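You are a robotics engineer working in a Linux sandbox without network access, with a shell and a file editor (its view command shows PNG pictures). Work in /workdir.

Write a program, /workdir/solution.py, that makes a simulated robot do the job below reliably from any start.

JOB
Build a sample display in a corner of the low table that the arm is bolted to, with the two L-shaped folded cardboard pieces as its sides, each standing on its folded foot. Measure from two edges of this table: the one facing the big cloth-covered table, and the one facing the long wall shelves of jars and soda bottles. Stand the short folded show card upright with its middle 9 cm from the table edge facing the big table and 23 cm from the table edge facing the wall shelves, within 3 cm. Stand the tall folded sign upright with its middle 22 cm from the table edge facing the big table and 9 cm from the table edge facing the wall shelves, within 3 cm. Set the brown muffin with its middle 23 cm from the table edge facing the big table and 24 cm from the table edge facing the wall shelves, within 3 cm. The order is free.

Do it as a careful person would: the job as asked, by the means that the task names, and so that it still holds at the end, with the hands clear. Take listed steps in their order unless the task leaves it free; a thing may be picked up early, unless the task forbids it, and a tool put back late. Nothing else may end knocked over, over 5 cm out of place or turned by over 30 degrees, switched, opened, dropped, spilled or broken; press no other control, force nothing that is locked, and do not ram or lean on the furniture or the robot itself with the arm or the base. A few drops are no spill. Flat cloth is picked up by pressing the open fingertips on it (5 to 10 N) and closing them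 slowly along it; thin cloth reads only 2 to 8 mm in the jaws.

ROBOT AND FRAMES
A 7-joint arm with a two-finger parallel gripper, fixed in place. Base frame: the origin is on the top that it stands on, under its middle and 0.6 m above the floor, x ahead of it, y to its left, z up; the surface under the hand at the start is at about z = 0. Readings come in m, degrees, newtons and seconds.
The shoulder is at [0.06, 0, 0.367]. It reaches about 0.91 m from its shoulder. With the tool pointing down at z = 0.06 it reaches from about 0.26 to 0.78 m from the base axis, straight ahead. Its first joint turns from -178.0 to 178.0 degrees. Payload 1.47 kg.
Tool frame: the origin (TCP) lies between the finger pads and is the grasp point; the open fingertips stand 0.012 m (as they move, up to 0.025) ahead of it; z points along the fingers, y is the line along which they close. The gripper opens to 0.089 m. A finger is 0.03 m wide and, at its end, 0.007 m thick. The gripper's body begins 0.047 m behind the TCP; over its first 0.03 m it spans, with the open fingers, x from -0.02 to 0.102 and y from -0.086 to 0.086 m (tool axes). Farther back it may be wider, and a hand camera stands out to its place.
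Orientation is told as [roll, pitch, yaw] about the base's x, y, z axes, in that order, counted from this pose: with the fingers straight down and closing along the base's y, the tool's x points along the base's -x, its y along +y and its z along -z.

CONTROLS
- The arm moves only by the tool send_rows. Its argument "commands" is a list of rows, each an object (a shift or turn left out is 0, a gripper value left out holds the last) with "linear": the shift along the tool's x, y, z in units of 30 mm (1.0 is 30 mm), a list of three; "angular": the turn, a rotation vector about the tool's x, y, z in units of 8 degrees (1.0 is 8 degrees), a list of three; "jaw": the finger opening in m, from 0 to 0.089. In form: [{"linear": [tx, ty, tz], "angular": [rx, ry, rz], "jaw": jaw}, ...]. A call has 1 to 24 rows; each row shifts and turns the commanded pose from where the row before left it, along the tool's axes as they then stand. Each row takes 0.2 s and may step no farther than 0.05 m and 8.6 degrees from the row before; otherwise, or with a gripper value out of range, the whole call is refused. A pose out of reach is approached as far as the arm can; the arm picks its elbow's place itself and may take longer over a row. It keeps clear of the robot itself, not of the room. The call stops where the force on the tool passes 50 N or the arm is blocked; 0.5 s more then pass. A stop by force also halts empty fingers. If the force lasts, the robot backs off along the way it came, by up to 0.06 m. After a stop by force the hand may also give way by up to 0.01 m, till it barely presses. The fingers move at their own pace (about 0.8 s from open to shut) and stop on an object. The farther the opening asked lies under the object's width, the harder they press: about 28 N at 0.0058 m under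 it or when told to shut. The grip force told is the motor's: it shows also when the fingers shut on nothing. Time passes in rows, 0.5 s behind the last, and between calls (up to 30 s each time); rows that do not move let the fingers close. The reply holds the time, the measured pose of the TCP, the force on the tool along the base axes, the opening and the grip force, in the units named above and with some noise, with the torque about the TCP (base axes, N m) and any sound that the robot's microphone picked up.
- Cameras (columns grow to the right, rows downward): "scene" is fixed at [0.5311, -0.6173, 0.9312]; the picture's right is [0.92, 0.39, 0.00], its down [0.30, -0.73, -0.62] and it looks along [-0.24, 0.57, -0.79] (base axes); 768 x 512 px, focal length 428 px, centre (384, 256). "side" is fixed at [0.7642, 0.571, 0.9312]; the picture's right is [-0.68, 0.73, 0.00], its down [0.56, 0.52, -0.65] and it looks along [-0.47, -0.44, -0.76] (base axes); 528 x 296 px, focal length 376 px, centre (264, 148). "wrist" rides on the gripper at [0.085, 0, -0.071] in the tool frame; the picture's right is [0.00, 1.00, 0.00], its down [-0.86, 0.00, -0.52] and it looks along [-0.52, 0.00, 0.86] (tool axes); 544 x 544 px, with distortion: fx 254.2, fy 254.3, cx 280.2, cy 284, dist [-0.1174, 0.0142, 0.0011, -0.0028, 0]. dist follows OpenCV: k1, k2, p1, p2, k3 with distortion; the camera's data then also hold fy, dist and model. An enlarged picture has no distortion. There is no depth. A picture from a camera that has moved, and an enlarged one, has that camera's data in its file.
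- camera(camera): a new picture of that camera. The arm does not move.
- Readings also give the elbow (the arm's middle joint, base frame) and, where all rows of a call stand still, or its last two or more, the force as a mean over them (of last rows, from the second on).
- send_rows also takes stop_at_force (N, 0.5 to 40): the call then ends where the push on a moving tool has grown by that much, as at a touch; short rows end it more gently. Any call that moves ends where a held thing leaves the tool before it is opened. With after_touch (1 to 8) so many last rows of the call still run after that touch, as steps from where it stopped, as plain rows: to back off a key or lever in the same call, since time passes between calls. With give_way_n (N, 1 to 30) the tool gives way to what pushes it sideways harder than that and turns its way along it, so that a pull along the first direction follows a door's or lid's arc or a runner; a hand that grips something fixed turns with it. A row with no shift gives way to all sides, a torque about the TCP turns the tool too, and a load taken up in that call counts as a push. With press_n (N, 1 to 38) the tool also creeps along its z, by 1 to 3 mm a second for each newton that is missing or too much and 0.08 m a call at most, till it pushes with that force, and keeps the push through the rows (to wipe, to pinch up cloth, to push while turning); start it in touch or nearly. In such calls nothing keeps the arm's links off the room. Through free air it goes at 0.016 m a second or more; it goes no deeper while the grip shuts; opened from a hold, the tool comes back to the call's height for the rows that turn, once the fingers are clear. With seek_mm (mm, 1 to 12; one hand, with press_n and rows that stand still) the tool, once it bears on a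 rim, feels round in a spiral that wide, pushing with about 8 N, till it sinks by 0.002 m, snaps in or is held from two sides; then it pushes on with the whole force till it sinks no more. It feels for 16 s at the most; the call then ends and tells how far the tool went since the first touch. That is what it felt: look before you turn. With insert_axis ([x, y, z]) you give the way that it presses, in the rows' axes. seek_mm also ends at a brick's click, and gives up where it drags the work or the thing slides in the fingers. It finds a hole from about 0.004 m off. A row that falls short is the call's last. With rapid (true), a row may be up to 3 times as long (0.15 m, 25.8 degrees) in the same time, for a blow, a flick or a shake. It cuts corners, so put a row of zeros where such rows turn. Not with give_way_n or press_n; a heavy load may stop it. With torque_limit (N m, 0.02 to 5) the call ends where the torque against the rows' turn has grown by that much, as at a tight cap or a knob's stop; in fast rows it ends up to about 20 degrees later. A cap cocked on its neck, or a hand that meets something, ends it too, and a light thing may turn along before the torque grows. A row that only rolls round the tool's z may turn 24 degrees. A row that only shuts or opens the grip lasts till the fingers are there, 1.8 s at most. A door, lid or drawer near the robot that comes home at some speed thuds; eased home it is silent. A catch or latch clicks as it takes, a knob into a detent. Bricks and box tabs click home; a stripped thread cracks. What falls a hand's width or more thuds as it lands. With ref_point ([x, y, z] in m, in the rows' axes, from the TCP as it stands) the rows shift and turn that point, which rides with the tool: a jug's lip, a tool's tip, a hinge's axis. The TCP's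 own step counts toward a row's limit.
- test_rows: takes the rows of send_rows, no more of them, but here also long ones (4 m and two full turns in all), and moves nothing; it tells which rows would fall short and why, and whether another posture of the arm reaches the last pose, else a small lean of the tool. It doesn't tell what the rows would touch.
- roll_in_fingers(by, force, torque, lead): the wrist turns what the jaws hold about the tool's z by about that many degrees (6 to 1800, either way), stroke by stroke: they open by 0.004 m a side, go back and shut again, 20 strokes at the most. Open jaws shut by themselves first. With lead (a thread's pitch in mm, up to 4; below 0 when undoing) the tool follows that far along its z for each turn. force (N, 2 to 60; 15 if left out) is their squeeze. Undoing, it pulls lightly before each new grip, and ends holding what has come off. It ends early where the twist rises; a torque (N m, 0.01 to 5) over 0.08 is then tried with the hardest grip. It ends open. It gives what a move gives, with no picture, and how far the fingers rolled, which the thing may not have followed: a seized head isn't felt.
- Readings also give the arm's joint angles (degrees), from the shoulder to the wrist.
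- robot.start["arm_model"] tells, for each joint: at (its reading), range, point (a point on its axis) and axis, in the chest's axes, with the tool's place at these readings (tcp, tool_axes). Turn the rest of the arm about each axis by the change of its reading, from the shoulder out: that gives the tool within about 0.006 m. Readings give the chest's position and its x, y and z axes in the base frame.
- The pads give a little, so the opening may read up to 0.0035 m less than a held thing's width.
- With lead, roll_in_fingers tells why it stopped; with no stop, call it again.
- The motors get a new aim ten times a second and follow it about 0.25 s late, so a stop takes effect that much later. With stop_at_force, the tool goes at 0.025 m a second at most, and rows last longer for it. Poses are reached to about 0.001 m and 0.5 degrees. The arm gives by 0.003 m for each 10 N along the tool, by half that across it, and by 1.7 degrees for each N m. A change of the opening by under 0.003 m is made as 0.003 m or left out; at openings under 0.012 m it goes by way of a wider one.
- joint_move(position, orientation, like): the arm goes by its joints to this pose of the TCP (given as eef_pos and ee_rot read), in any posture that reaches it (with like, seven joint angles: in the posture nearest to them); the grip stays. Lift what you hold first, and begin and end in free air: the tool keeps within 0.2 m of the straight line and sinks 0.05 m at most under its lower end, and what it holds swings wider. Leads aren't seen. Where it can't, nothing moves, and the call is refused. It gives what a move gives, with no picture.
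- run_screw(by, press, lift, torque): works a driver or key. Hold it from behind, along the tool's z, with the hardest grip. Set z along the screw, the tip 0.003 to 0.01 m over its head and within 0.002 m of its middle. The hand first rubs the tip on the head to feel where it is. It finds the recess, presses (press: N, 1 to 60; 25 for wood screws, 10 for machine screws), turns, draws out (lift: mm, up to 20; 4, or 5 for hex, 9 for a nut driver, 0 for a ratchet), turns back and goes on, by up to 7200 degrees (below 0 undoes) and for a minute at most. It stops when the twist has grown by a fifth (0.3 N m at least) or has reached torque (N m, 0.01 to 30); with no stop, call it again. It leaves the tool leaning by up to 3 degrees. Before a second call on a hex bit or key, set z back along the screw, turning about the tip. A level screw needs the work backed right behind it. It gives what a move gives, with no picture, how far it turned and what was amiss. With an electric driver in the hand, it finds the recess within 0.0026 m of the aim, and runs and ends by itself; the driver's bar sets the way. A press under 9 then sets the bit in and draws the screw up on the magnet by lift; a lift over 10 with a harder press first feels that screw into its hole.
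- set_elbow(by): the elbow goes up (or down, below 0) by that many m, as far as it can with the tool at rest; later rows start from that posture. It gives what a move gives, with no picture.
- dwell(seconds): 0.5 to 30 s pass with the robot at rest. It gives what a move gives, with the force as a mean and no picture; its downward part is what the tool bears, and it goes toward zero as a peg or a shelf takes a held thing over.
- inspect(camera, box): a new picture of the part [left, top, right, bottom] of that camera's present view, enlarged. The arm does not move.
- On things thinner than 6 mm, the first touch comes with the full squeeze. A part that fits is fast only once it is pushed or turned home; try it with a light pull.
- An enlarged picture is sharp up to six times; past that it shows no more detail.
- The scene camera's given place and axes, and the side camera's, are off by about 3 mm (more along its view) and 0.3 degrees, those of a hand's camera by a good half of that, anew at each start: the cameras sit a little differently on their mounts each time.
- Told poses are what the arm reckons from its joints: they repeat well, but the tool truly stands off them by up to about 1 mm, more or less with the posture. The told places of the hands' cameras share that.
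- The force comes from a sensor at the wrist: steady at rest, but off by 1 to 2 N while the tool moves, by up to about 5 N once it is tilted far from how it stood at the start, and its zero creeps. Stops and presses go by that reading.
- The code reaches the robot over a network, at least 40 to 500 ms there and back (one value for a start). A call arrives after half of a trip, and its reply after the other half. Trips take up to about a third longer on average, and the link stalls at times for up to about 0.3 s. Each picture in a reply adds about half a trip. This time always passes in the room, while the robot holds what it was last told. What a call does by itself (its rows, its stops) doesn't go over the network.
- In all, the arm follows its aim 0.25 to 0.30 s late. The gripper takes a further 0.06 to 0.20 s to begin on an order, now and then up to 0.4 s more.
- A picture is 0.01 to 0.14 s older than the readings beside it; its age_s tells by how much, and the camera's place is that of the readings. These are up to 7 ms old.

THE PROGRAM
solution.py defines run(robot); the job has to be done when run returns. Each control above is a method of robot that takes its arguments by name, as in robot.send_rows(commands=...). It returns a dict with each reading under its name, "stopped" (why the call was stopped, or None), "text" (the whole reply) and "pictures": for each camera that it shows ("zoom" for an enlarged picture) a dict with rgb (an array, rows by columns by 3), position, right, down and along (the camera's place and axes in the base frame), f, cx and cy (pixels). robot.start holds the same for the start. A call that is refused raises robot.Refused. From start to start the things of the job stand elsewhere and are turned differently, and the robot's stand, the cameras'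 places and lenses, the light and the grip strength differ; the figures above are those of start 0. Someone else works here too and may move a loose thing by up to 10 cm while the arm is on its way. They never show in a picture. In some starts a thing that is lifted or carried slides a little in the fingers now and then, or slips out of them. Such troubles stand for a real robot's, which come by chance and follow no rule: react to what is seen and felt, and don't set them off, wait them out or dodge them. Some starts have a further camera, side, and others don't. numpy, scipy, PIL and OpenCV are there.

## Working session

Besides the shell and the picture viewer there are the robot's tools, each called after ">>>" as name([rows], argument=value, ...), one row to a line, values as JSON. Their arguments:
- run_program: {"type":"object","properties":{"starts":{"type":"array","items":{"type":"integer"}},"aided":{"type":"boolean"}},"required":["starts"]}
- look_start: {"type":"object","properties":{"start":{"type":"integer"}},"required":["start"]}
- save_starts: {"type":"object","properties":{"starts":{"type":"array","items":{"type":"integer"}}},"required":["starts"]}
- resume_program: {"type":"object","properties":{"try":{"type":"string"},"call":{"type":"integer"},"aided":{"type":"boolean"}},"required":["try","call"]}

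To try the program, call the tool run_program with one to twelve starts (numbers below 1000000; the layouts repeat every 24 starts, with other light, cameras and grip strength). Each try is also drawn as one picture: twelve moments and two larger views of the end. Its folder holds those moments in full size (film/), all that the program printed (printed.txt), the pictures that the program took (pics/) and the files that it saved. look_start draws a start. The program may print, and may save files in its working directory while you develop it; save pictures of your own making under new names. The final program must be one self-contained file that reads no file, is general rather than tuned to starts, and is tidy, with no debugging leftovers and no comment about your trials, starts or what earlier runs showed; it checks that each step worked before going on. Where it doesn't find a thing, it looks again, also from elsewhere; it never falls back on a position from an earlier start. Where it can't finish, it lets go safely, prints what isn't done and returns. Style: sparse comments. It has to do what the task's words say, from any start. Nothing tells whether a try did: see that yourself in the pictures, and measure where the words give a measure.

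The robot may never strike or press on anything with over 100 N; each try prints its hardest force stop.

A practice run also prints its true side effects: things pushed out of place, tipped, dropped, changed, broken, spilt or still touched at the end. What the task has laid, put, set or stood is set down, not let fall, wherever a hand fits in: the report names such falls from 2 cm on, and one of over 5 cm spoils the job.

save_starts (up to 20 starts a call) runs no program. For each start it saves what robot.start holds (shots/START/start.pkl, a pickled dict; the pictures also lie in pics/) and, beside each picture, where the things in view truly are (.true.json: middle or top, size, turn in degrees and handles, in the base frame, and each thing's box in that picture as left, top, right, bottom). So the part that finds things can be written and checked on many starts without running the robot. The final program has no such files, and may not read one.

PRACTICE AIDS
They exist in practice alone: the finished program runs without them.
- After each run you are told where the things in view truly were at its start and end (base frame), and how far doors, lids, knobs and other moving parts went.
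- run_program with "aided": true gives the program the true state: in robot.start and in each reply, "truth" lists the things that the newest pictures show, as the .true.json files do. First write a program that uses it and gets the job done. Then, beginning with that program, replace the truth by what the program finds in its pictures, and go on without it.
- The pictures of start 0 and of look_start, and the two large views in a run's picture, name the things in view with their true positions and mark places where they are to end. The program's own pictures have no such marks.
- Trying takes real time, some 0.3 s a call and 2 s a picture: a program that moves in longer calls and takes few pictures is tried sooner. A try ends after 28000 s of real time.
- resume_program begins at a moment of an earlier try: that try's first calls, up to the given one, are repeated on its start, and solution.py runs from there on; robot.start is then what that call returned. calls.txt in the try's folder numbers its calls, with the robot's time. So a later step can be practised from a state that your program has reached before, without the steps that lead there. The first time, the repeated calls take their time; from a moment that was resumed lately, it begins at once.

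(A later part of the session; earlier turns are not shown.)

View /workdir/dev/m.png

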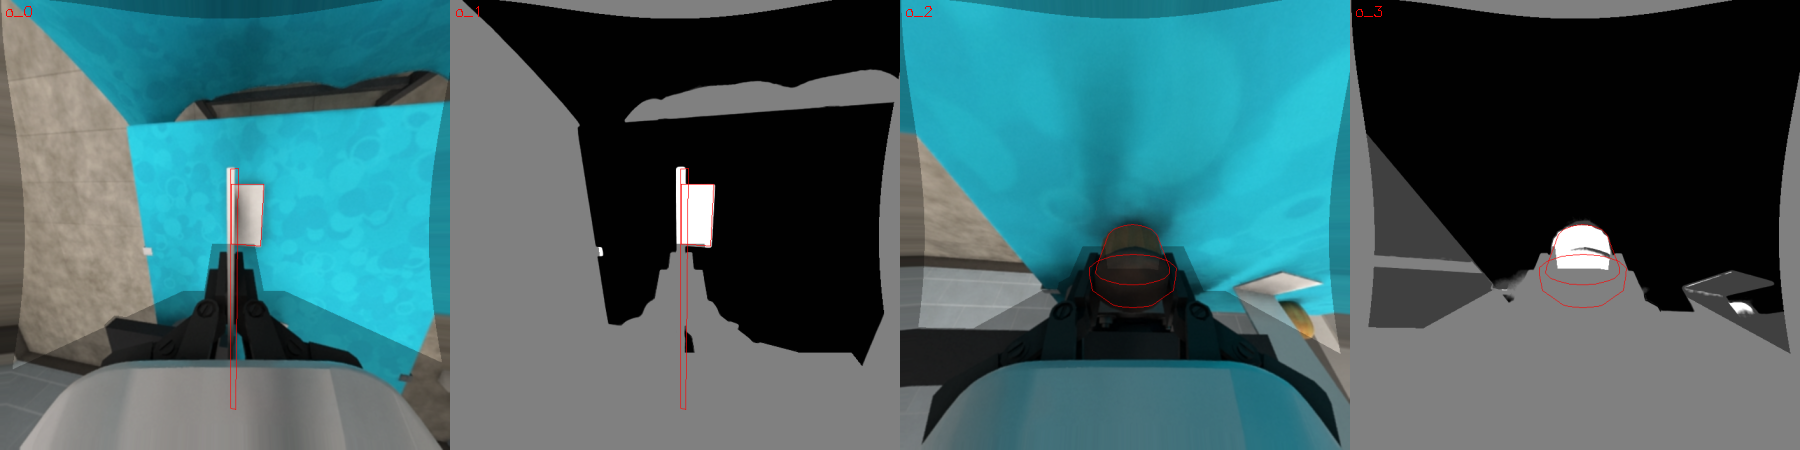

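```bash
cd /workdir/dev && cat a_head.py && cat c_plan.py
```

```text
"""Build the sample display: show card, sign and muffin in one corner of the low table."""
import itertools
from dataclasses import dataclass

import cv2
import numpy as np
from scipy import ndimage, sparse
from scipy.sparse.csgraph import dijkstra
from scipy.spatial.transform import Rotation, Slerp

# Distances from the edge facing the big table and from the edge facing the wall shelves.
GOALS = {"sign": (0.22, 0.09), "card": (0.09, 0.23), "muffin": (0.23, 0.24)}
TABLE_SIZE = np.array([0.74, 0.72])
CLOTH_OVERHANG = 0.004
FOOT, BOARD, LEAN = 0.071, 0.003, np.radians(10)
OPEN = 0.089
SHOULDER = np.array([0.06, 0.0, 0.367])
PLATE = ((-0.138, 0.138), (-0.135, 0.218), (0.069, 0.1))
POLE = (-0.1, 0.17)
DOWN = np.diag([-1.0, 1.0, -1.0, 1.0])


class Trouble(Exception):
    """A step did not work; look again and plan anew."""


# ---------------------------------------------------------------- geometry

def unit(angle):
    return np.stack([np.cos(angle), np.sin(angle)], -1)


def wrap(angle):
    return (angle + np.pi) % (2 * np.pi) - np.pi


def at_height(xy, z=0.0):
    xy = np.asarray(xy, float)
    return np.concatenate([xy, np.full(xy.shape[:-1] + (1,), z)], -1)


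def frame(place=(0, 0, 0), yaw=0.0, pitch=0.0, roll=0.0):
    m = np.eye(4)
    m[:3, :3] = Rotation.from_euler("xyz", [roll, pitch, yaw]).as_matrix()
    m[:len(place), 3] = place
    return m


def moved(m, points):
    return points @ m[:3, :3].T + m[:3, 3]


def heading(m):
    return np.arctan2(m[1, 0], m[0, 0])


def box(xs, ys, zs):
    return np.array(list(itertools.product(xs, ys, zs)), float)


def rings(profile, n=16):
    return np.vstack([at_height(r * unit(np.arange(n) * 2 * np.pi / n), z) for r, z in profile])


def chain(a, b, radius, n):
    return np.column_stack([np.linspace(a, b, n), np.full(n, radius)])


@dataclass
class Shape:
    """A thing in its own frame: origin under its middle, z up, a folded foot toward +y."""
    parts: list
    points: np.ndarray
    height: float
    width: float
    edges: np.ndarray = None

    @property
    def folded(self):
        return self.edges is not None


def folded_shape(width, height):
    x, y = width / 2, FOOT / 2
    fold, tip = np.array([0, BOARD / 2 - y, BOARD / 2]), np.array([0, y, BOARD / 2])
    top = np.array([0, fold[1] + height * np.tan(LEAN), height])
    foot = box((-x, x), (-y, y), (0, BOARD))
    panel = np.vstack([end + box((-x, x), (-BOARD / 2, BOARD / 2), (0,)) for end in (fold, top)])
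    spine = np.vstack([np.linspace(tip, fold, 5)[:-1], np.linspace(fold, top, int(height / 0.018))])
    points = np.vstack([spine + [s, 0, 0] for s in np.linspace(-x, x, int(width / 0.016))])
    side = np.array([x, 0, 0])
    edges = [(p - side, p + side) for p in (tip, fold, top)]
    edges += [(fold + s, p + s) for p in (tip, top) for s in (side, -side)]
    return Shape([foot, panel], points, height, width, np.array(edges))


def round_shape(*profiles):
    parts = [rings(p) for p in profiles]
    points = np.vstack([rings(p, 10) for p in profiles])
    return Shape(parts, points, points[:, 2].max(), 2 * points[:, 0].max())


SHAPES = {
    "sign": folded_shape(0.14, 0.306),
    "card": folded_shape(0.10, 0.198),
    "muffin": round_shape([(0.02, 0), (0.026, 0.028)], [(0.0305, 0.029), (0.027, 0.04), (0.014, 0.048)]),
    "apple": round_shape([(0.018, 0), (0.034, 0.018), (0.039, 0.04), (0.033, 0.06), (0.018, 0.069)]),
}


def hand_balls(jaw):
    """Balls (x, y, z, radius) that cover the hand, in the tool frame."""
    balls = [chain((0, 0, -0.12), (0, 0, -0.25), 0.046, 4),
             chain((0.092, 0, -0.082), (0.092, 0, -0.082), 0.025, 1),
             chain((0.068, 0, -0.102), (0.045, 0, -0.118), 0.012, 2),
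             chain((-0.046, 0, -0.092), (-0.046, 0, -0.112), 0.022, 2)]
    for s in (-1, 1):
        pad, knuckle = s * (jaw / 2 + 0.005), s * (0.04 + 0.37 * jaw)
        balls += [chain((x, pad, 0.012), (x, pad, -0.02), 0.009, 3) for x in (-0.008, 0.008)]
        balls += [chain((0, pad + s * 0.007, -0.035), (0, knuckle, -0.068), 0.017, 3),
                  chain((0, s * 0.027, -0.073), (0, s * 0.022, -0.11), 0.031, 2)]
    return np.vstack(balls)


def tool_pose(reading):
    roll, pitch, yaw = np.radians(reading["ee_rot"])
    return frame(reading["eef_pos"], yaw, pitch, roll) @ DOWN


STAND_BALLS = np.vstack([chain((*SHOULDER[:2], 0.13), SHOULDER, 0.065, 7),
                         chain((*POLE, 0.12), (*POLE, 1.0), 0.045, 25)])


# ---------------------------------------------------------------- planning

LIFT = 0.015
TRAVEL_Z = 0.48
TIGHT, ROOMY = 0.008, 0.05
MUFFIN_JAW, BOARD_JAW = 0.084, 0.055


def frames(places, z=0.0):
    """Poses for rows of (x, y, yaw)."""
    m = np.tile(np.eye(4), (len(places), 1, 1))
    m[:, :2, 0], m[:, :2, 1] = unit(places[:, 2]), unit(places[:, 2] + np.pi / 2)
    m[:, :3, 3] = at_height(places[:, :2], z)
    return m


def place_of(pose):
    return np.array([*pose[:2, 3], heading(pose)])


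def spread(poses, points):
    return points @ poses[:, :3, :3].transpose(0, 2, 1) + poses[:, None, :3, 3]


def discomfort(room):
    return np.where(room < TIGHT, np.inf, (np.clip(ROOMY - room, 0, None) / 0.015) ** 2)


def grips(name):
    """Ways to hold a thing: the tool's pose in the thing's frame, and a cost."""
    shape = SHAPES[name]
    if not shape.folded:
        return [(frame((0, 0, 0.031 + 0.01 * abs(np.sin(tilt))), pitch=tilt) @ DOWN, 8 * abs(tilt))
                for tilt in np.radians([0, -12, -24, -32, 12])]
    panel = frame((0, BOARD / 2 - FOOT / 2, 0), roll=-LEAN)
    return [(panel @ frame((0, 0, shape.height / np.cos(LEAN) - 0.027), side, tilt) @ DOWN, 12 * abs(tilt))
            for side in (0, np.pi) for tilt in np.radians([0, -15, 15])]


def jaw_for(name):
    return BOARD_JAW if SHAPES[name].folded else MUFFIN_JAW


def arm_layout(tools):
    """With the elbow up: the wrist, the elbow, the arm's bearing and the last joint's turn."""
    axis = tools[:, :3, 2]
    joint = tools[:, :3, 3] - 0.247 * axis
    bearing = np.arctan2(joint[:, 1] - SHOULDER[1], joint[:, 0] - SHOULDER[0])
    out = at_height(unit(bearing))
    offset = out - axis * (out * axis).sum(1, keepdims=True)
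    wrist = joint - 0.076 * offset / np.linalg.norm(offset, axis=1, keepdims=True)
    upper, fore = 0.298, 0.351
    span = np.linalg.norm(wrist - SHOULDER, axis=1)
    rise = np.arctan2(wrist[:, 2] - SHOULDER[2], ((wrist - SHOULDER) * out).sum(1))
    rise += np.arccos(np.clip((span ** 2 + upper ** 2 - fore ** 2) / (2 * span * upper), -1, 1))
    elbow = SHOULDER + upper * (out * np.cos(rise)[:, None] + np.outer(np.sin(rise), [0, 0, 1]))
    return wrist, elbow, bearing, wrap(bearing - np.arctan2(tools[:, 1, 0], tools[:, 0, 0]))


def way_down(grasps):
    """Tool poses at travel height, over the things, just clear of the thing, and on it."""
    def raised(z, farthest):
        m = hover.copy()
        out = m[:, :2, 3] - SHOULDER[:2]
        radius = np.linalg.norm(out, axis=1, keepdims=True)
        m[:, :2, 3] = SHOULDER[:2] + out / radius * np.clip(radius, 0.24, farthest)
        m[:, 2, 3] = np.maximum(z, m[:, 2, 3])
        return m
    hover = grasps @ frame((0, 0, -0.07))
    return np.stack([raised(TRAVEL_Z, 0.48), raised(0.36, 0.6), hover, grasps], 1)


class Room:
    """How far the arm, and what it carries, stay from other things and from the arm's own limits."""

    def __init__(self, table, poses):
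        def solid(pose, corners, radius=0.0):
            low, high = np.min(corners, 0), np.max(corners, 0)
            return np.linalg.inv(pose @ frame((low + high) / 2)), (high - low) / 2, radius

        self.table = table
        self.stand = [solid(np.eye(4), box(*PLATE)), solid(np.eye(4), [(0, 0, 0)], 0.125),
                      solid(np.eye(4), [(*SHOULDER[:2], 0.1), SHOULDER], 0.06),
                      solid(np.eye(4), [(*POLE, 0.1), (*POLE, 1.0)], 0.04)]
        big_table = box((0.09, 1.0), (-1.2, 1.2), (-0.6, 0.41))
        self.others = [solid(frame(table.point(0, 0), table.yaw), big_table)]
        for name, pose in poses.items():
            shape = SHAPES[name]
            if shape.folded:
                panel = box((-shape.width / 2, shape.width / 2), (0, BOARD), (0, shape.height / np.cos(LEAN)))
                self.others += [solid(pose, shape.parts[0]), solid(pose @ frame((0, -FOOT / 2), roll=-LEAN), panel)]
            else:
                self.others.append(solid(pose, [(0, 0, shape.height / 2)], shape.width / 2))

    @staticmethod
    def _gap(solids, points, radii):
        points = points.astype(np.float32)
        gap = np.full(len(points), ROOMY)
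        middle = points.mean(1)
        extent = (np.linalg.norm(points - middle[:, None], axis=2) + radii).max(1)
        for inverse, half, radius in solids:
            def distance(p):
                local = np.maximum(np.abs(moved(inverse.astype(np.float32), p)) - half.astype(np.float32), 0)
                return np.sqrt(np.einsum("...i,...i", local, local)) - radius
            near = distance(middle) - extent < ROOMY
            if near.any():
                gap[near] = np.minimum(gap[near], (distance(points[near]) - radii).min(1))
        return gap

    def for_arm(self, tools, jaw):
        hand = hand_balls(jaw)
        wrist, elbow, bearing, twist = arm_layout(tools)
        forearm = wrist[:, None] + np.linspace(0, 0.8, 5)[:, None] * (elbow - wrist)[:, None]
        span = np.linalg.norm(wrist - SHOULDER, axis=1)
        radial = ((wrist - SHOULDER)[:, :2] * unit(bearing)).sum(1)
        return np.min([self._gap(self.stand + self.others, spread(tools, hand[:, :3]), hand[:, 3]),
                       self._gap(self.others, forearm, 0.085),
                       span - 0.15, 0.64 - span, radial - 0.085, 0.1 * (np.radians(160) - np.abs(twist))], 0)

    def for_thing(self, name, places, z=0.0):
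        points = spread(frames(places, z), SHAPES[name].points)
        return np.minimum(self._gap(self.stand + self.others, points, 0.0),
                          self.table.inset(places[:, :2]).min(1) - 0.015)

    def for_visit(self, name, grip, places):
        """The least room on the way down to the thing, for each of its places."""
        way = way_down(frames(places) @ grip)
        tools = np.concatenate([way[:, :-1] + t * np.diff(way, axis=1) for t in np.linspace(0.2, 1, 5)], 1)
        return self.for_arm(tools.reshape(-1, 4, 4), jaw_for(name)).reshape(len(places), -1).min(1)

    def for_carry(self, name, grip, places):
        jaw = BOARD if SHAPES[name].folded else SHAPES[name].width
        return np.minimum(self.for_arm(frames(places, LIFT) @ grip, jaw), self.for_thing(name, places, LIFT))


def path_length(places):
    return np.linalg.norm(np.diff(places, axis=0) * [1, 1, 0.08], axis=1)


def subdivide(places, step):
    at = np.concatenate([[0], np.cumsum(path_length(places) + 1e-9)])
    marks = np.linspace(0, at[-1], int(at[-1] / step) + 2)
    return np.column_stack([np.interp(marks, at, column) for column in places.T])


def carry_path(room, name, grip, start, end):
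    """Places (x, y, yaw) that take the thing low over the table, round the others; None if there are none."""
    cell, turns, table = 0.02, 24, room.table
    inset = table.inset(start[:2])
    ticks = [np.arange(-int(inset[k + 2] / cell) - 1, int(inset[k] / cell) + 2) for k in (0, 1)] + [np.arange(turns)]
    index = np.stack(np.meshgrid(*ticks, indexing="ij"), -1).reshape(-1, 3)
    places = start + np.column_stack([index[:, :2] * cell @ table.normals[:2], index[:, 2] * 2 * np.pi / turns])
    first = np.abs(index).sum(1).argmin()
    last = (np.linalg.norm(places[:, :2] - end[:2], axis=1) + np.abs(wrap(places[:, 2] - end[2]))).argmin()
    cost = 1 + discomfort(room.for_carry(name, grip, places))
    cost[[first, last]] = 1 + discomfort(TIGHT)
    ids = np.arange(len(places)).reshape([len(t) for t in ticks])
    links = []
    for step in itertools.product((0, 1, -1), repeat=3):
        if step > (0, 0, 0):
            a, b = ids.ravel(), np.roll(ids, step, (0, 1, 2)).ravel()
            weight = (cost[a] + cost[b]) / 2 * np.linalg.norm(np.multiply(step, [cell, cell, 0.16 * np.pi / turns]))
            links.append(np.column_stack([weight, a, b])[np.isfinite(weight)])
    weight, a, b = np.vstack(links).T
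    graph = sparse.csr_matrix((weight, (a.astype(int), b.astype(int))), (ids.size,) * 2)
    total, before = dijkstra(graph, directed=False, indices=last, return_predecessors=True)
    if not np.isfinite(total[first]):
        return None
    route = [first]
    while route[-1] != last:
        route.append(before[route[-1]])
    route = np.vstack([start, places[route[1:-1]], end])
    route[:, 2] = np.unwrap(route[:, 2])

    def toll(section):
        fine = subdivide(section, 0.006)
        gaps = room.for_carry(name, grip, fine)
        return (1 + discomfort(np.maximum(gaps, TIGHT))).mean() * path_length(fine).sum(), gaps.min()

    keep = [0]
    while keep[-1] < len(route) - 1:
        i = keep[-1]
        for j in range(len(route) - 1, i, -1):
            (straight, straight_gap), (bent, bent_gap) = toll(route[[i, j]]), toll(route[i:j + 1])
            if j == i + 1 or (straight <= 1.03 * bent and straight_gap > bent_gap - 0.002):
                keep.append(j)
                break
    return route[keep]


@dataclass
class Move:
    cost: float
    name: str
    grip: np.ndarray
    start: np.ndarray
    end: np.ndarray
    path: np.ndarray = None


def goal_place(table, name):
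    """Each piece stands along its table edge, with the print toward the muffin and the foot outward."""
    yaw = table.yaw + {"sign": np.pi, "card": -np.pi / 2, "muffin": 0.0}[name]
    return np.array([*table.point(*GOALS[name]), yaw])


def move_options(table, poses, name, end):
    """The ways to take a thing and to set it at end, best first, judged by the room at both ends."""
    room = Room(table, {n: p for n, p in poses.items() if n != name})
    turns = np.outer([0.0] if SHAPES[name].folded else np.radians(np.arange(0, 360, 10)), [0, 0, 1])
    starts, ends = place_of(poses[name]) + turns, end + turns
    landing = discomfort(room.for_thing(name, end[None]))[0]
    options = []
    for grip, cost in grips(name) if np.isfinite(landing) else []:
        take, leave = (discomfort(room.for_visit(name, grip, p)) for p in (starts, ends))
        twist = [arm_layout(frames(p) @ grip)[3] for p in (starts, ends)]
        pairs = (take + 0.3 * np.abs(twist[0]))[:, None] + leave + 0.4 * np.abs(twist[0][:, None] - twist[1])
        i, j = np.unravel_index(pairs.argmin(), pairs.shape)
        if np.isfinite(pairs[i, j]):
            options.append(Move(cost + landing + pairs[i, j], name, grip, starts[i], ends[j]))
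    return sorted(options, key=lambda move: move.cost)


def plan_moves(table, poses, todo):
    """Yield first moves, with paths: those of the roomiest orders, then ones that set a thing aside."""
    def best_order(poses, todo):
        costs = [cost for cost, _ in openings(poses, todo)]
        return min(costs, default=np.inf) if todo else 0.0

    def openings(poses, todo):
        for name in todo:
            end = goal_place(table, name)
            options = move_options(table, poses, name, end)
            if options:
                rest = best_order({**poses, name: frames(end[None])[0]}, [n for n in todo if n != name])
                yield from ((move.cost + rest, move) for move in options)

    def detours():
        spots = [table.point(u, v) for u in np.arange(0.1, 0.65, 0.12) for v in np.arange(0.1, 0.65, 0.12)]
        for name in set(GOALS) & set(poses):
            for spot in spots:
                end = np.array([*spot, heading(poses[name])])
                options = move_options(table, poses, name, end)
                if options and options[0].cost < 12 and np.linalg.norm(spot - poses[name][:2, 3]) > 0.08:
                    rest = best_order({**poses, name: frames(end[None])[0]}, sorted({name, *todo}))
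                    yield options[0].cost + rest + 10 * (name not in todo), options[0]

    for candidates in (openings(poses, todo), detours()):
        for cost, move in sorted(candidates, key=lambda c: c[0])[:12]:
            if np.isfinite(cost):
                room = Room(table, {n: p for n, p in poses.items() if n != move.name})
                move.path = carry_path(room, move.name, move.grip, move.start, move.end)
                if move.path is not None:
                    yield move
```

```bash
cd /workdir/dev && cat d_act.py && cat z_debug.py && cat build.sh lg.sh
```

```text
# ---------------------------------------------------------------- the arm

ROW_TIME = 0.2


def difference(a, b):
    """Shift and rotation vector that lead from pose a to pose b, in a's axes."""
    m = np.linalg.inv(a) @ b
    return m[:3, 3], Rotation.from_matrix(m[:3, :3]).as_rotvec()


def rows_through(poses):
    steps = (difference(a, b) for a, b in zip(poses, poses[1:]))
    return [{"linear": (shift / 0.03).tolist(), "angular": (np.degrees(turn) / 8).tolist()} for shift, turn in steps]


class Arm:
    def __init__(self, robot):
        self.robot, self.reading = robot, robot.start
        self.aim = self.pose

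    @property
    def pose(self):
        return tool_pose(self.reading)

    def _arrived(self, reply, aim):
        self.reading = reply
        shift, turn = difference(self.pose, aim)
        there = not reply["stopped"] and np.linalg.norm(shift) < 0.005 and np.linalg.norm(turn) < np.radians(2.5)
        self.aim = aim if there else self.pose
        return there

    def follow(self, poses, speed=0.18, turn_speed=0.6, **limits):
        """Move through the poses, easing in and out; False if stopped or fallen short."""
        poses = np.array([self.aim, *poses])
        steps = [difference(a, b) for a, b in zip(poses, poses[1:])]
        times = np.cumsum([0] + [max(np.linalg.norm(s) / speed, np.linalg.norm(t) / turn_speed, 1e-6) for s, t in steps])
        turning = Slerp(times, Rotation.from_matrix(poses[:, :3, :3]))
        calls = np.linspace(0, times[-1], int(times[-1] / (20 * ROW_TIME)) + 2)
        for begin, finish in zip(calls, calls[1:]):
            pace = np.array([0.35, 0.7] + [1.0] * max(int(np.ceil((finish - begin) / ROW_TIME)) - 1, 0) + [0.4, 0.0])
            marks = np.minimum(begin + (finish - begin) * np.cumsum(pace) / pace.sum(), times[-1])
            way = np.tile(np.eye(4), (len(marks), 1, 1))
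            way[:, :3, :3] = turning(marks).as_matrix()
            way[:, :3, 3] = np.column_stack([np.interp(marks, times, c) for c in poses[:, :3, 3].T])
            if not self._arrived(self.robot.send_rows(commands=rows_through([self.aim, *way]), **limits), way[-1]):
                return False
        return True

    def go(self, poses, **options):
        if not self.follow(poses, **options):
            raise Trouble(f"the arm did not get there ({self.reading['stopped'] or 'it fell short'})")

    def travel(self, pose):
        """Go to a pose at travel height, ending with the elbow up."""
        _, _, bearing, twist = arm_layout(pose[None])
        like = [float(np.degrees(bearing[0])), -15, 0, 105, 0, 85, float(np.degrees(twist[0]))]
        angles = Rotation.from_matrix((pose @ DOWN)[:3, :3]).as_euler("xyz", degrees=True)
        try:
            reply = self.robot.joint_move(position=pose[:3, 3].tolist(), orientation=angles.tolist(), like=like)
        except self.robot.Refused as refusal:
            raise Trouble(f"the arm cannot travel there ({refusal})") from None
        if not self._arrived(reply, pose):
            raise Trouble("the arm did not get to its travel pose")

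    def rise(self):
        """Draw the fingers straight back, then go up to travel height."""
        top, above, hover, _ = way_down(self.aim[None])[0]
        if self.aim[2, 3] < 0.35:
            self.follow([hover], speed=0.1)
            self.follow([above, top])
        elif self.aim[2, 3] < TRAVEL_Z - 0.02:
            self.follow([top])

    def can_reach(self, poses):
        reply = self.robot.test_rows(commands=rows_through([self.aim, *poses]))
        return True

    def jaw(self, width):
        self.reading = self.robot.send_rows(commands=[{"jaw": float(width)}])
        return self.reading["gripper_width"]

    def look(self, camera):
        return View(camera, self.robot.camera(camera=camera)["pictures"][camera], self.reading)


# ---------------------------------------------------------------- the job

SURVEYS = ([(-32, 0.42, 0.5), (0, 0.42, 0.5), (32, 0.42, 0.5)],
           [(-52, 0.38, 0.52), (-16, 0.48, 0.48), (16, 0.48, 0.48), (52, 0.38, 0.52)],
           [(-42, 0.3, 0.55), (-10, 0.3, 0.55), (20, 0.36, 0.55), (66, 0.3, 0.55)])
MUFFIN_FORCE = 2.5
NAMES = {"sign": "the tall sign", "card": "the short show card", "muffin": "the muffin"}


class Job:
    def __init__(self, robot):
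        self.arm = Arm(robot)
        self.first_views = [View(name, picture, robot.start) for name, picture in robot.start["pictures"].items()]
        self.fixed_cameras = [name for name in ("scene", "side") if name in robot.start["pictures"]]
        self.table, self.poses, self.holding = None, {}, None

    def survey(self):
        """Look over the table, from other places too if need be, and note where the things stand."""
        arm, self.poses = self.arm, {}
        for stations in SURVEYS:
            arm.rise()
            middle = (self.table or rough_table(self.first_views)).centre - SHOULDER[:2]
            bearing = np.arctan2(middle[1], middle[0])
            if wrap(arm_layout(arm.aim[None])[2][0] - bearing) > 0:
                stations = stations[::-1]
            views = []
            for offset, radius, z in stations:
                toward = bearing + np.radians(offset)
                try:
                    arm.travel(frame(at_height(SHOULDER[:2] + radius * unit(toward), z), toward + np.pi) @ DOWN)
                except Trouble as trouble:
                    print(trouble)
                views.append(arm.look("wrist"))
            views += [arm.look(camera) for camera in self.fixed_cameras]
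            if self.table is None:
                self.first_views += views
                self.table = find_table(self.first_views)
            if self.table is not None:
                found = find_things([view.read(self.table) for view in views], self.table)
                if len(found) >= len(self.poses):
                    self.poses = found
                if len(found) == len(SHAPES):
                    return

    def in_place(self, name, tolerance):
        if name not in self.poses:
            return False
        error = place_of(self.poses[name]) - goal_place(self.table, name)
        return np.linalg.norm(error[:2]) < tolerance and (name == "muffin" or abs(wrap(error[2])) < 12 * tolerance)

    def check_unmoved(self, cameras):
        """Take new pictures and make sure that no thing has left its place."""
        views = [self.arm.look(camera).read(self.table) for camera in cameras]
        for name, pose in self.poses.items():
            if name != self.holding and Finder(name, views, {}).support(pose)[1].max() > 0.28:
                raise Trouble(f"the {name} is no longer where it was")
        return views

    def sight(self, name, tolerance):
        """Measure the thing anew from the hand's camera."""
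        finder = Finder(name, self.check_unmoved(["wrist"]), self.poses)
        _, pose = finder.refine(self.poses[name], 0.003, 3)
        change = place_of(pose) - place_of(self.poses[name])
        shown, bare = finder.support(pose)
        if np.linalg.norm(change[:2]) > tolerance or abs(wrap(change[2])) > 0.15 or shown[0] < 0.1 or bare[0] > 0.15:
            raise Trouble(f"the {name} is not seen where it is expected")
        self.poses[name] = pose
        return change

    def take(self, move):
        arm, name = self.arm, move.name
        _, above, hover, _ = way_down(frames(move.start[None]) @ move.grip)[0]
        arm.jaw(jaw_for(name))
        self.check_unmoved(["wrist", "scene"])
        arm.go([above])
        if above[2, 3] - hover[2, 3] > 0.06:
            self.check_unmoved(["wrist"])
        arm.go([hover], speed=0.14)
        move.start = move.start + self.sight(name, 0.015)
        _, _, hover, grasp = way_down(frames(move.start[None]) @ move.grip)[0]
        arm.go([hover])
        arm.go([grasp], speed=0.025, stop_at_force=5)
        self.sight(name, 0.008)
        self.holding = name
        if SHAPES[name].folded:
            arm.jaw(0.016)
            if not 0.001 < arm.jaw(0.0) < 0.007:
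                raise Trouble(f"the fingers did not close on the {name}'s board")
        else:
            self.squeeze_gently(SHAPES[name].width)

    def squeeze_gently(self, width):
        for opening in np.arange(width + 0.002, width - 0.02, -0.0032):
            self.arm.jaw(opening)
            if self.arm.reading["grip_force"] > MUFFIN_FORCE:
                return
        if self.arm.reading["grip_force"] < 0.8:
            raise Trouble("the fingers did not find the muffin")

    def seen_grip(self, name, grip, view):
        """How the thing sits between the fingers now; None if it is not there."""
        tool, inverse = self.arm.pose, np.linalg.inv(grip)
        finder = Finder(name, [view], self.poses)
        steps = [0.006, 0.04] if SHAPES[name].folded else [0.004, 0.004]

        def slid(down, other):
            if SHAPES[name].folded:
                return tool @ frame(pitch=other) @ frame((0, 0, down)) @ inverse
            return tool @ frame((other, 0, down)) @ inverse

        _, pose = finder.climb(slid, steps, 4)
        shown, bare = finder.support(pose)
        return np.linalg.inv(pose) @ tool if shown[0] > 0.1 and bare[0] < 0.15 else None

    def carry(self, move):
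        """Carry the thing low over the table, in stretches, watching how it sits in the fingers."""
        arm, name, first = self.arm, move.name, move.grip
        path = subdivide(move.path, 0.01)
        path += np.linspace(1, 0, len(path))[:, None] * (move.start - path[0])
        stretches = [path[:1]] + np.array_split(path[1:], len(path) // 17 + 1)
        for stretch in stretches:
            arrived = arm.follow(frames(stretch, LIFT) @ move.grip, speed=0.08, turn_speed=0.45)
            view = arm.look("wrist").read(self.table)
            grip = self.seen_grip(name, move.grip, view)
            if grip is None or arm.reading["gripper_width"] < 0.001:
                self.holding = None
                raise Trouble(f"the {name} slipped out of the fingers")
            move.grip = grip
            shift, turn = difference(first, grip)
            if not arrived or np.linalg.norm(shift) > 0.014 or np.linalg.norm(turn) > 0.14:
                raise Trouble(f"the {name} slid in the fingers or the arm was stopped")
            for other, pose in self.poses.items():
                if other != name and Finder(other, [view], {}).support(pose)[1][0] > 0.28:
                    raise Trouble(f"the {other} is no longer where it was")

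    def set_down(self, move, place=None):
        """Lower the thing level until the table bears it; by default, right where it is."""
        arm = self.arm
        held = arm.aim @ np.linalg.inv(move.grip)
        place = (place_of(held) if place is None else place)[None]
        arm.follow(frames(place, 0.008) @ move.grip, speed=0.04, turn_speed=0.15)
        depth = -0.008 if SHAPES[move.name].folded else -0.002
        arm.follow(frames(place, depth) @ move.grip, speed=0.012, stop_at_force=3)

    def shift(self, move):
        try:
            self.take(move)
            self.carry(move)
            self.set_down(move, move.end)
        except Trouble:
            if self.holding:
                self.set_down(move)
            raise
        finally:
            self.holding = None
            self.arm.jaw(jaw_for(move.name))
            self.arm.rise()

    def next_move(self, todo):
        """The best planned move that the arm confirms it can make; the arm is then over its start."""
        for move in plan_moves(self.table, self.poses, todo):
            first, last = way_down(frames(np.array([move.start, move.end])) @ move.grip)
            try:
                self.arm.travel(first[0])
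            except Trouble:
                continue
            path = subdivide(move.path, max(path_length(move.path).sum() / 14, 0.02))
            if self.arm.can_reach([*first[1:], *(frames(path, LIFT) @ move.grip), *last[:0:-1]]):
                return move
        return None

    def work(self):
        for attempt in range(16):
            self.survey()
            todo = [name for name in GOALS if name in self.poses and not self.in_place(name, 0.016)]
            move = self.next_move(todo) if todo and attempt < 15 else None
            if move is None:
                return
            try:
                self.shift(move)
            except Trouble as trouble:
                print(f"{trouble}; looking again")

    def report(self):
        if self.table is None:
            print("Not done: the table's edges were not found.")
            return
        for name, label in NAMES.items():
            if name not in self.poses:
                print(f"Not done: {label} was not found standing on the table.")
                continue
            big, shelves = 100 * self.table.inset(self.poses[name][:2, 3])[:2]
            print(f"{'Done' if self.in_place(name, 0.028) else 'Not done'}: {label} stands {big:.1f} cm from "
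                  f"the big table's side and {shelves:.1f} cm from the shelves' side.")


def run(robot):
    job = Job(robot)
    job.work()
    job.report()


import pickle as _pk
_L = open('log.txt', 'w'); _N = {'sign': 'class sign', 'card': 'bread show card', 'muffin': 'muffin', 'apple': 'apple'}; _T = {}; _S = []
def _log(*a):
    print(*a, file=_L, flush=True)
def _r(x, k=3):
    return np.round(np.asarray(x, float), k).tolist()
class _Spy:
    def __init__(s, r):
        s.r, s.start, s.Refused, s.n, s.last = r, r.start, r.Refused, 0, r.start
    def __getattr__(s, n):
        def call(**k):
            x = getattr(s.r, n)(**k); s.n += 1
            for t in x.get('truth') or []: _T[t['name']] = t
            if 'eef_pos' in x and n != 'test_rows':
                s.last = x; c = k.get('commands', [])
                _log(s.n, n[:5], len(c), c[0].get('jaw', '') if c else '', k.get('stop_at_force', ''), 't', x['time'], _r(x['eef_pos']), x['ee_rot'], 'F', x['contact_force'], 'w', x['gripper_width'], 'g', x['grip_force'], 'q', [round(q) for q in x['joint angles']], x['stopped'] or '', x.get('sound', ''))
                extra = set(x) - set(s.start) - {"joints allow a turn about the tool's z of", 'mean force', 'truth'}
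                if extra: _log('   EXTRA', {e: x[e] for e in extra})
            elif n == 'test_rows': _log(s.n, 'test', {a: b for a, b in x.items() if a != 'truth'})
            else:
                _log(s.n, n, k.get('camera')); _pk.dump((k.get('camera'), {a: b for a, b in x['pictures'][k['camera']].items() if a != 'rgb'}, {a: b for a, b in s.last.items() if a != 'pictures'}, x.get('truth')), open(f'v{s.n:03}.pkl', 'wb'))
            return x
        return call
def _tr(n):
    t = _T.get(_N[n]); return t and (t['centre'], t.get('yaw'), t.get('tilt'), t.get('foot_top_z'))
def _wrap(cls, name, show):
    f = getattr(cls, name)
    def g(self, *a, **k):
        try: x = f(self, *a, **k)
        except Trouble as e:
            _log('  TROUBLE in', name, e); raise
        _log('  >', name, show(self, a, x)); return x
    setattr(cls, name, g)
_pl = lambda p: _r([*p[:2, 3], np.degrees(heading(p))])
_wrap(Job, 'survey', lambda s, a, x: ({n: (_pl(p), _tr(n)) for n, p in s.poses.items()}, s.table, _pk.dump((s.table.yaw, s.table.reach), open('table.pkl', 'wb')) if s.table else 0))
_wrap(Job, 'sight', lambda s, a, x: (a[0], _r(x, 4), _pl(s.poses[a[0]]), _tr(a[0])))
_wrap(Job, 'next_move', lambda s, a, x: x and (x.name, round(x.cost, 1), 'tilt', round(np.degrees(np.arcsin(x.grip[2, 0]))), _r(x.path, 2)))
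_wrap(Job, 'seen_grip', lambda s, a, x: None if x is None else (_r(difference(a[1], x)[0], 4), _r(np.degrees(difference(a[1], x)[1]), 1), _r((s.arm.pose @ np.linalg.inv(x))[:3, 3], 4), _tr(a[0])))
_run = run
def run(robot):
    _run(_Spy(robot))
cd /workdir/dev; cat a_head.py b_see.py c_plan.py d_act.py > lib.py
if [ "$1" = final ]; then cp lib.py ../solution.py; else cat lib.py z_debug.py > ../solution.py; fi
python3 -c "import lib"
grep -v " camera " $1 | grep -v "> survey" | sed "s/np.float64//g; s/ F / F/; s/, /,/g; s/: the force on the tool changed.*//; s/  */ /g" | cut -c1-${2:-200}
```

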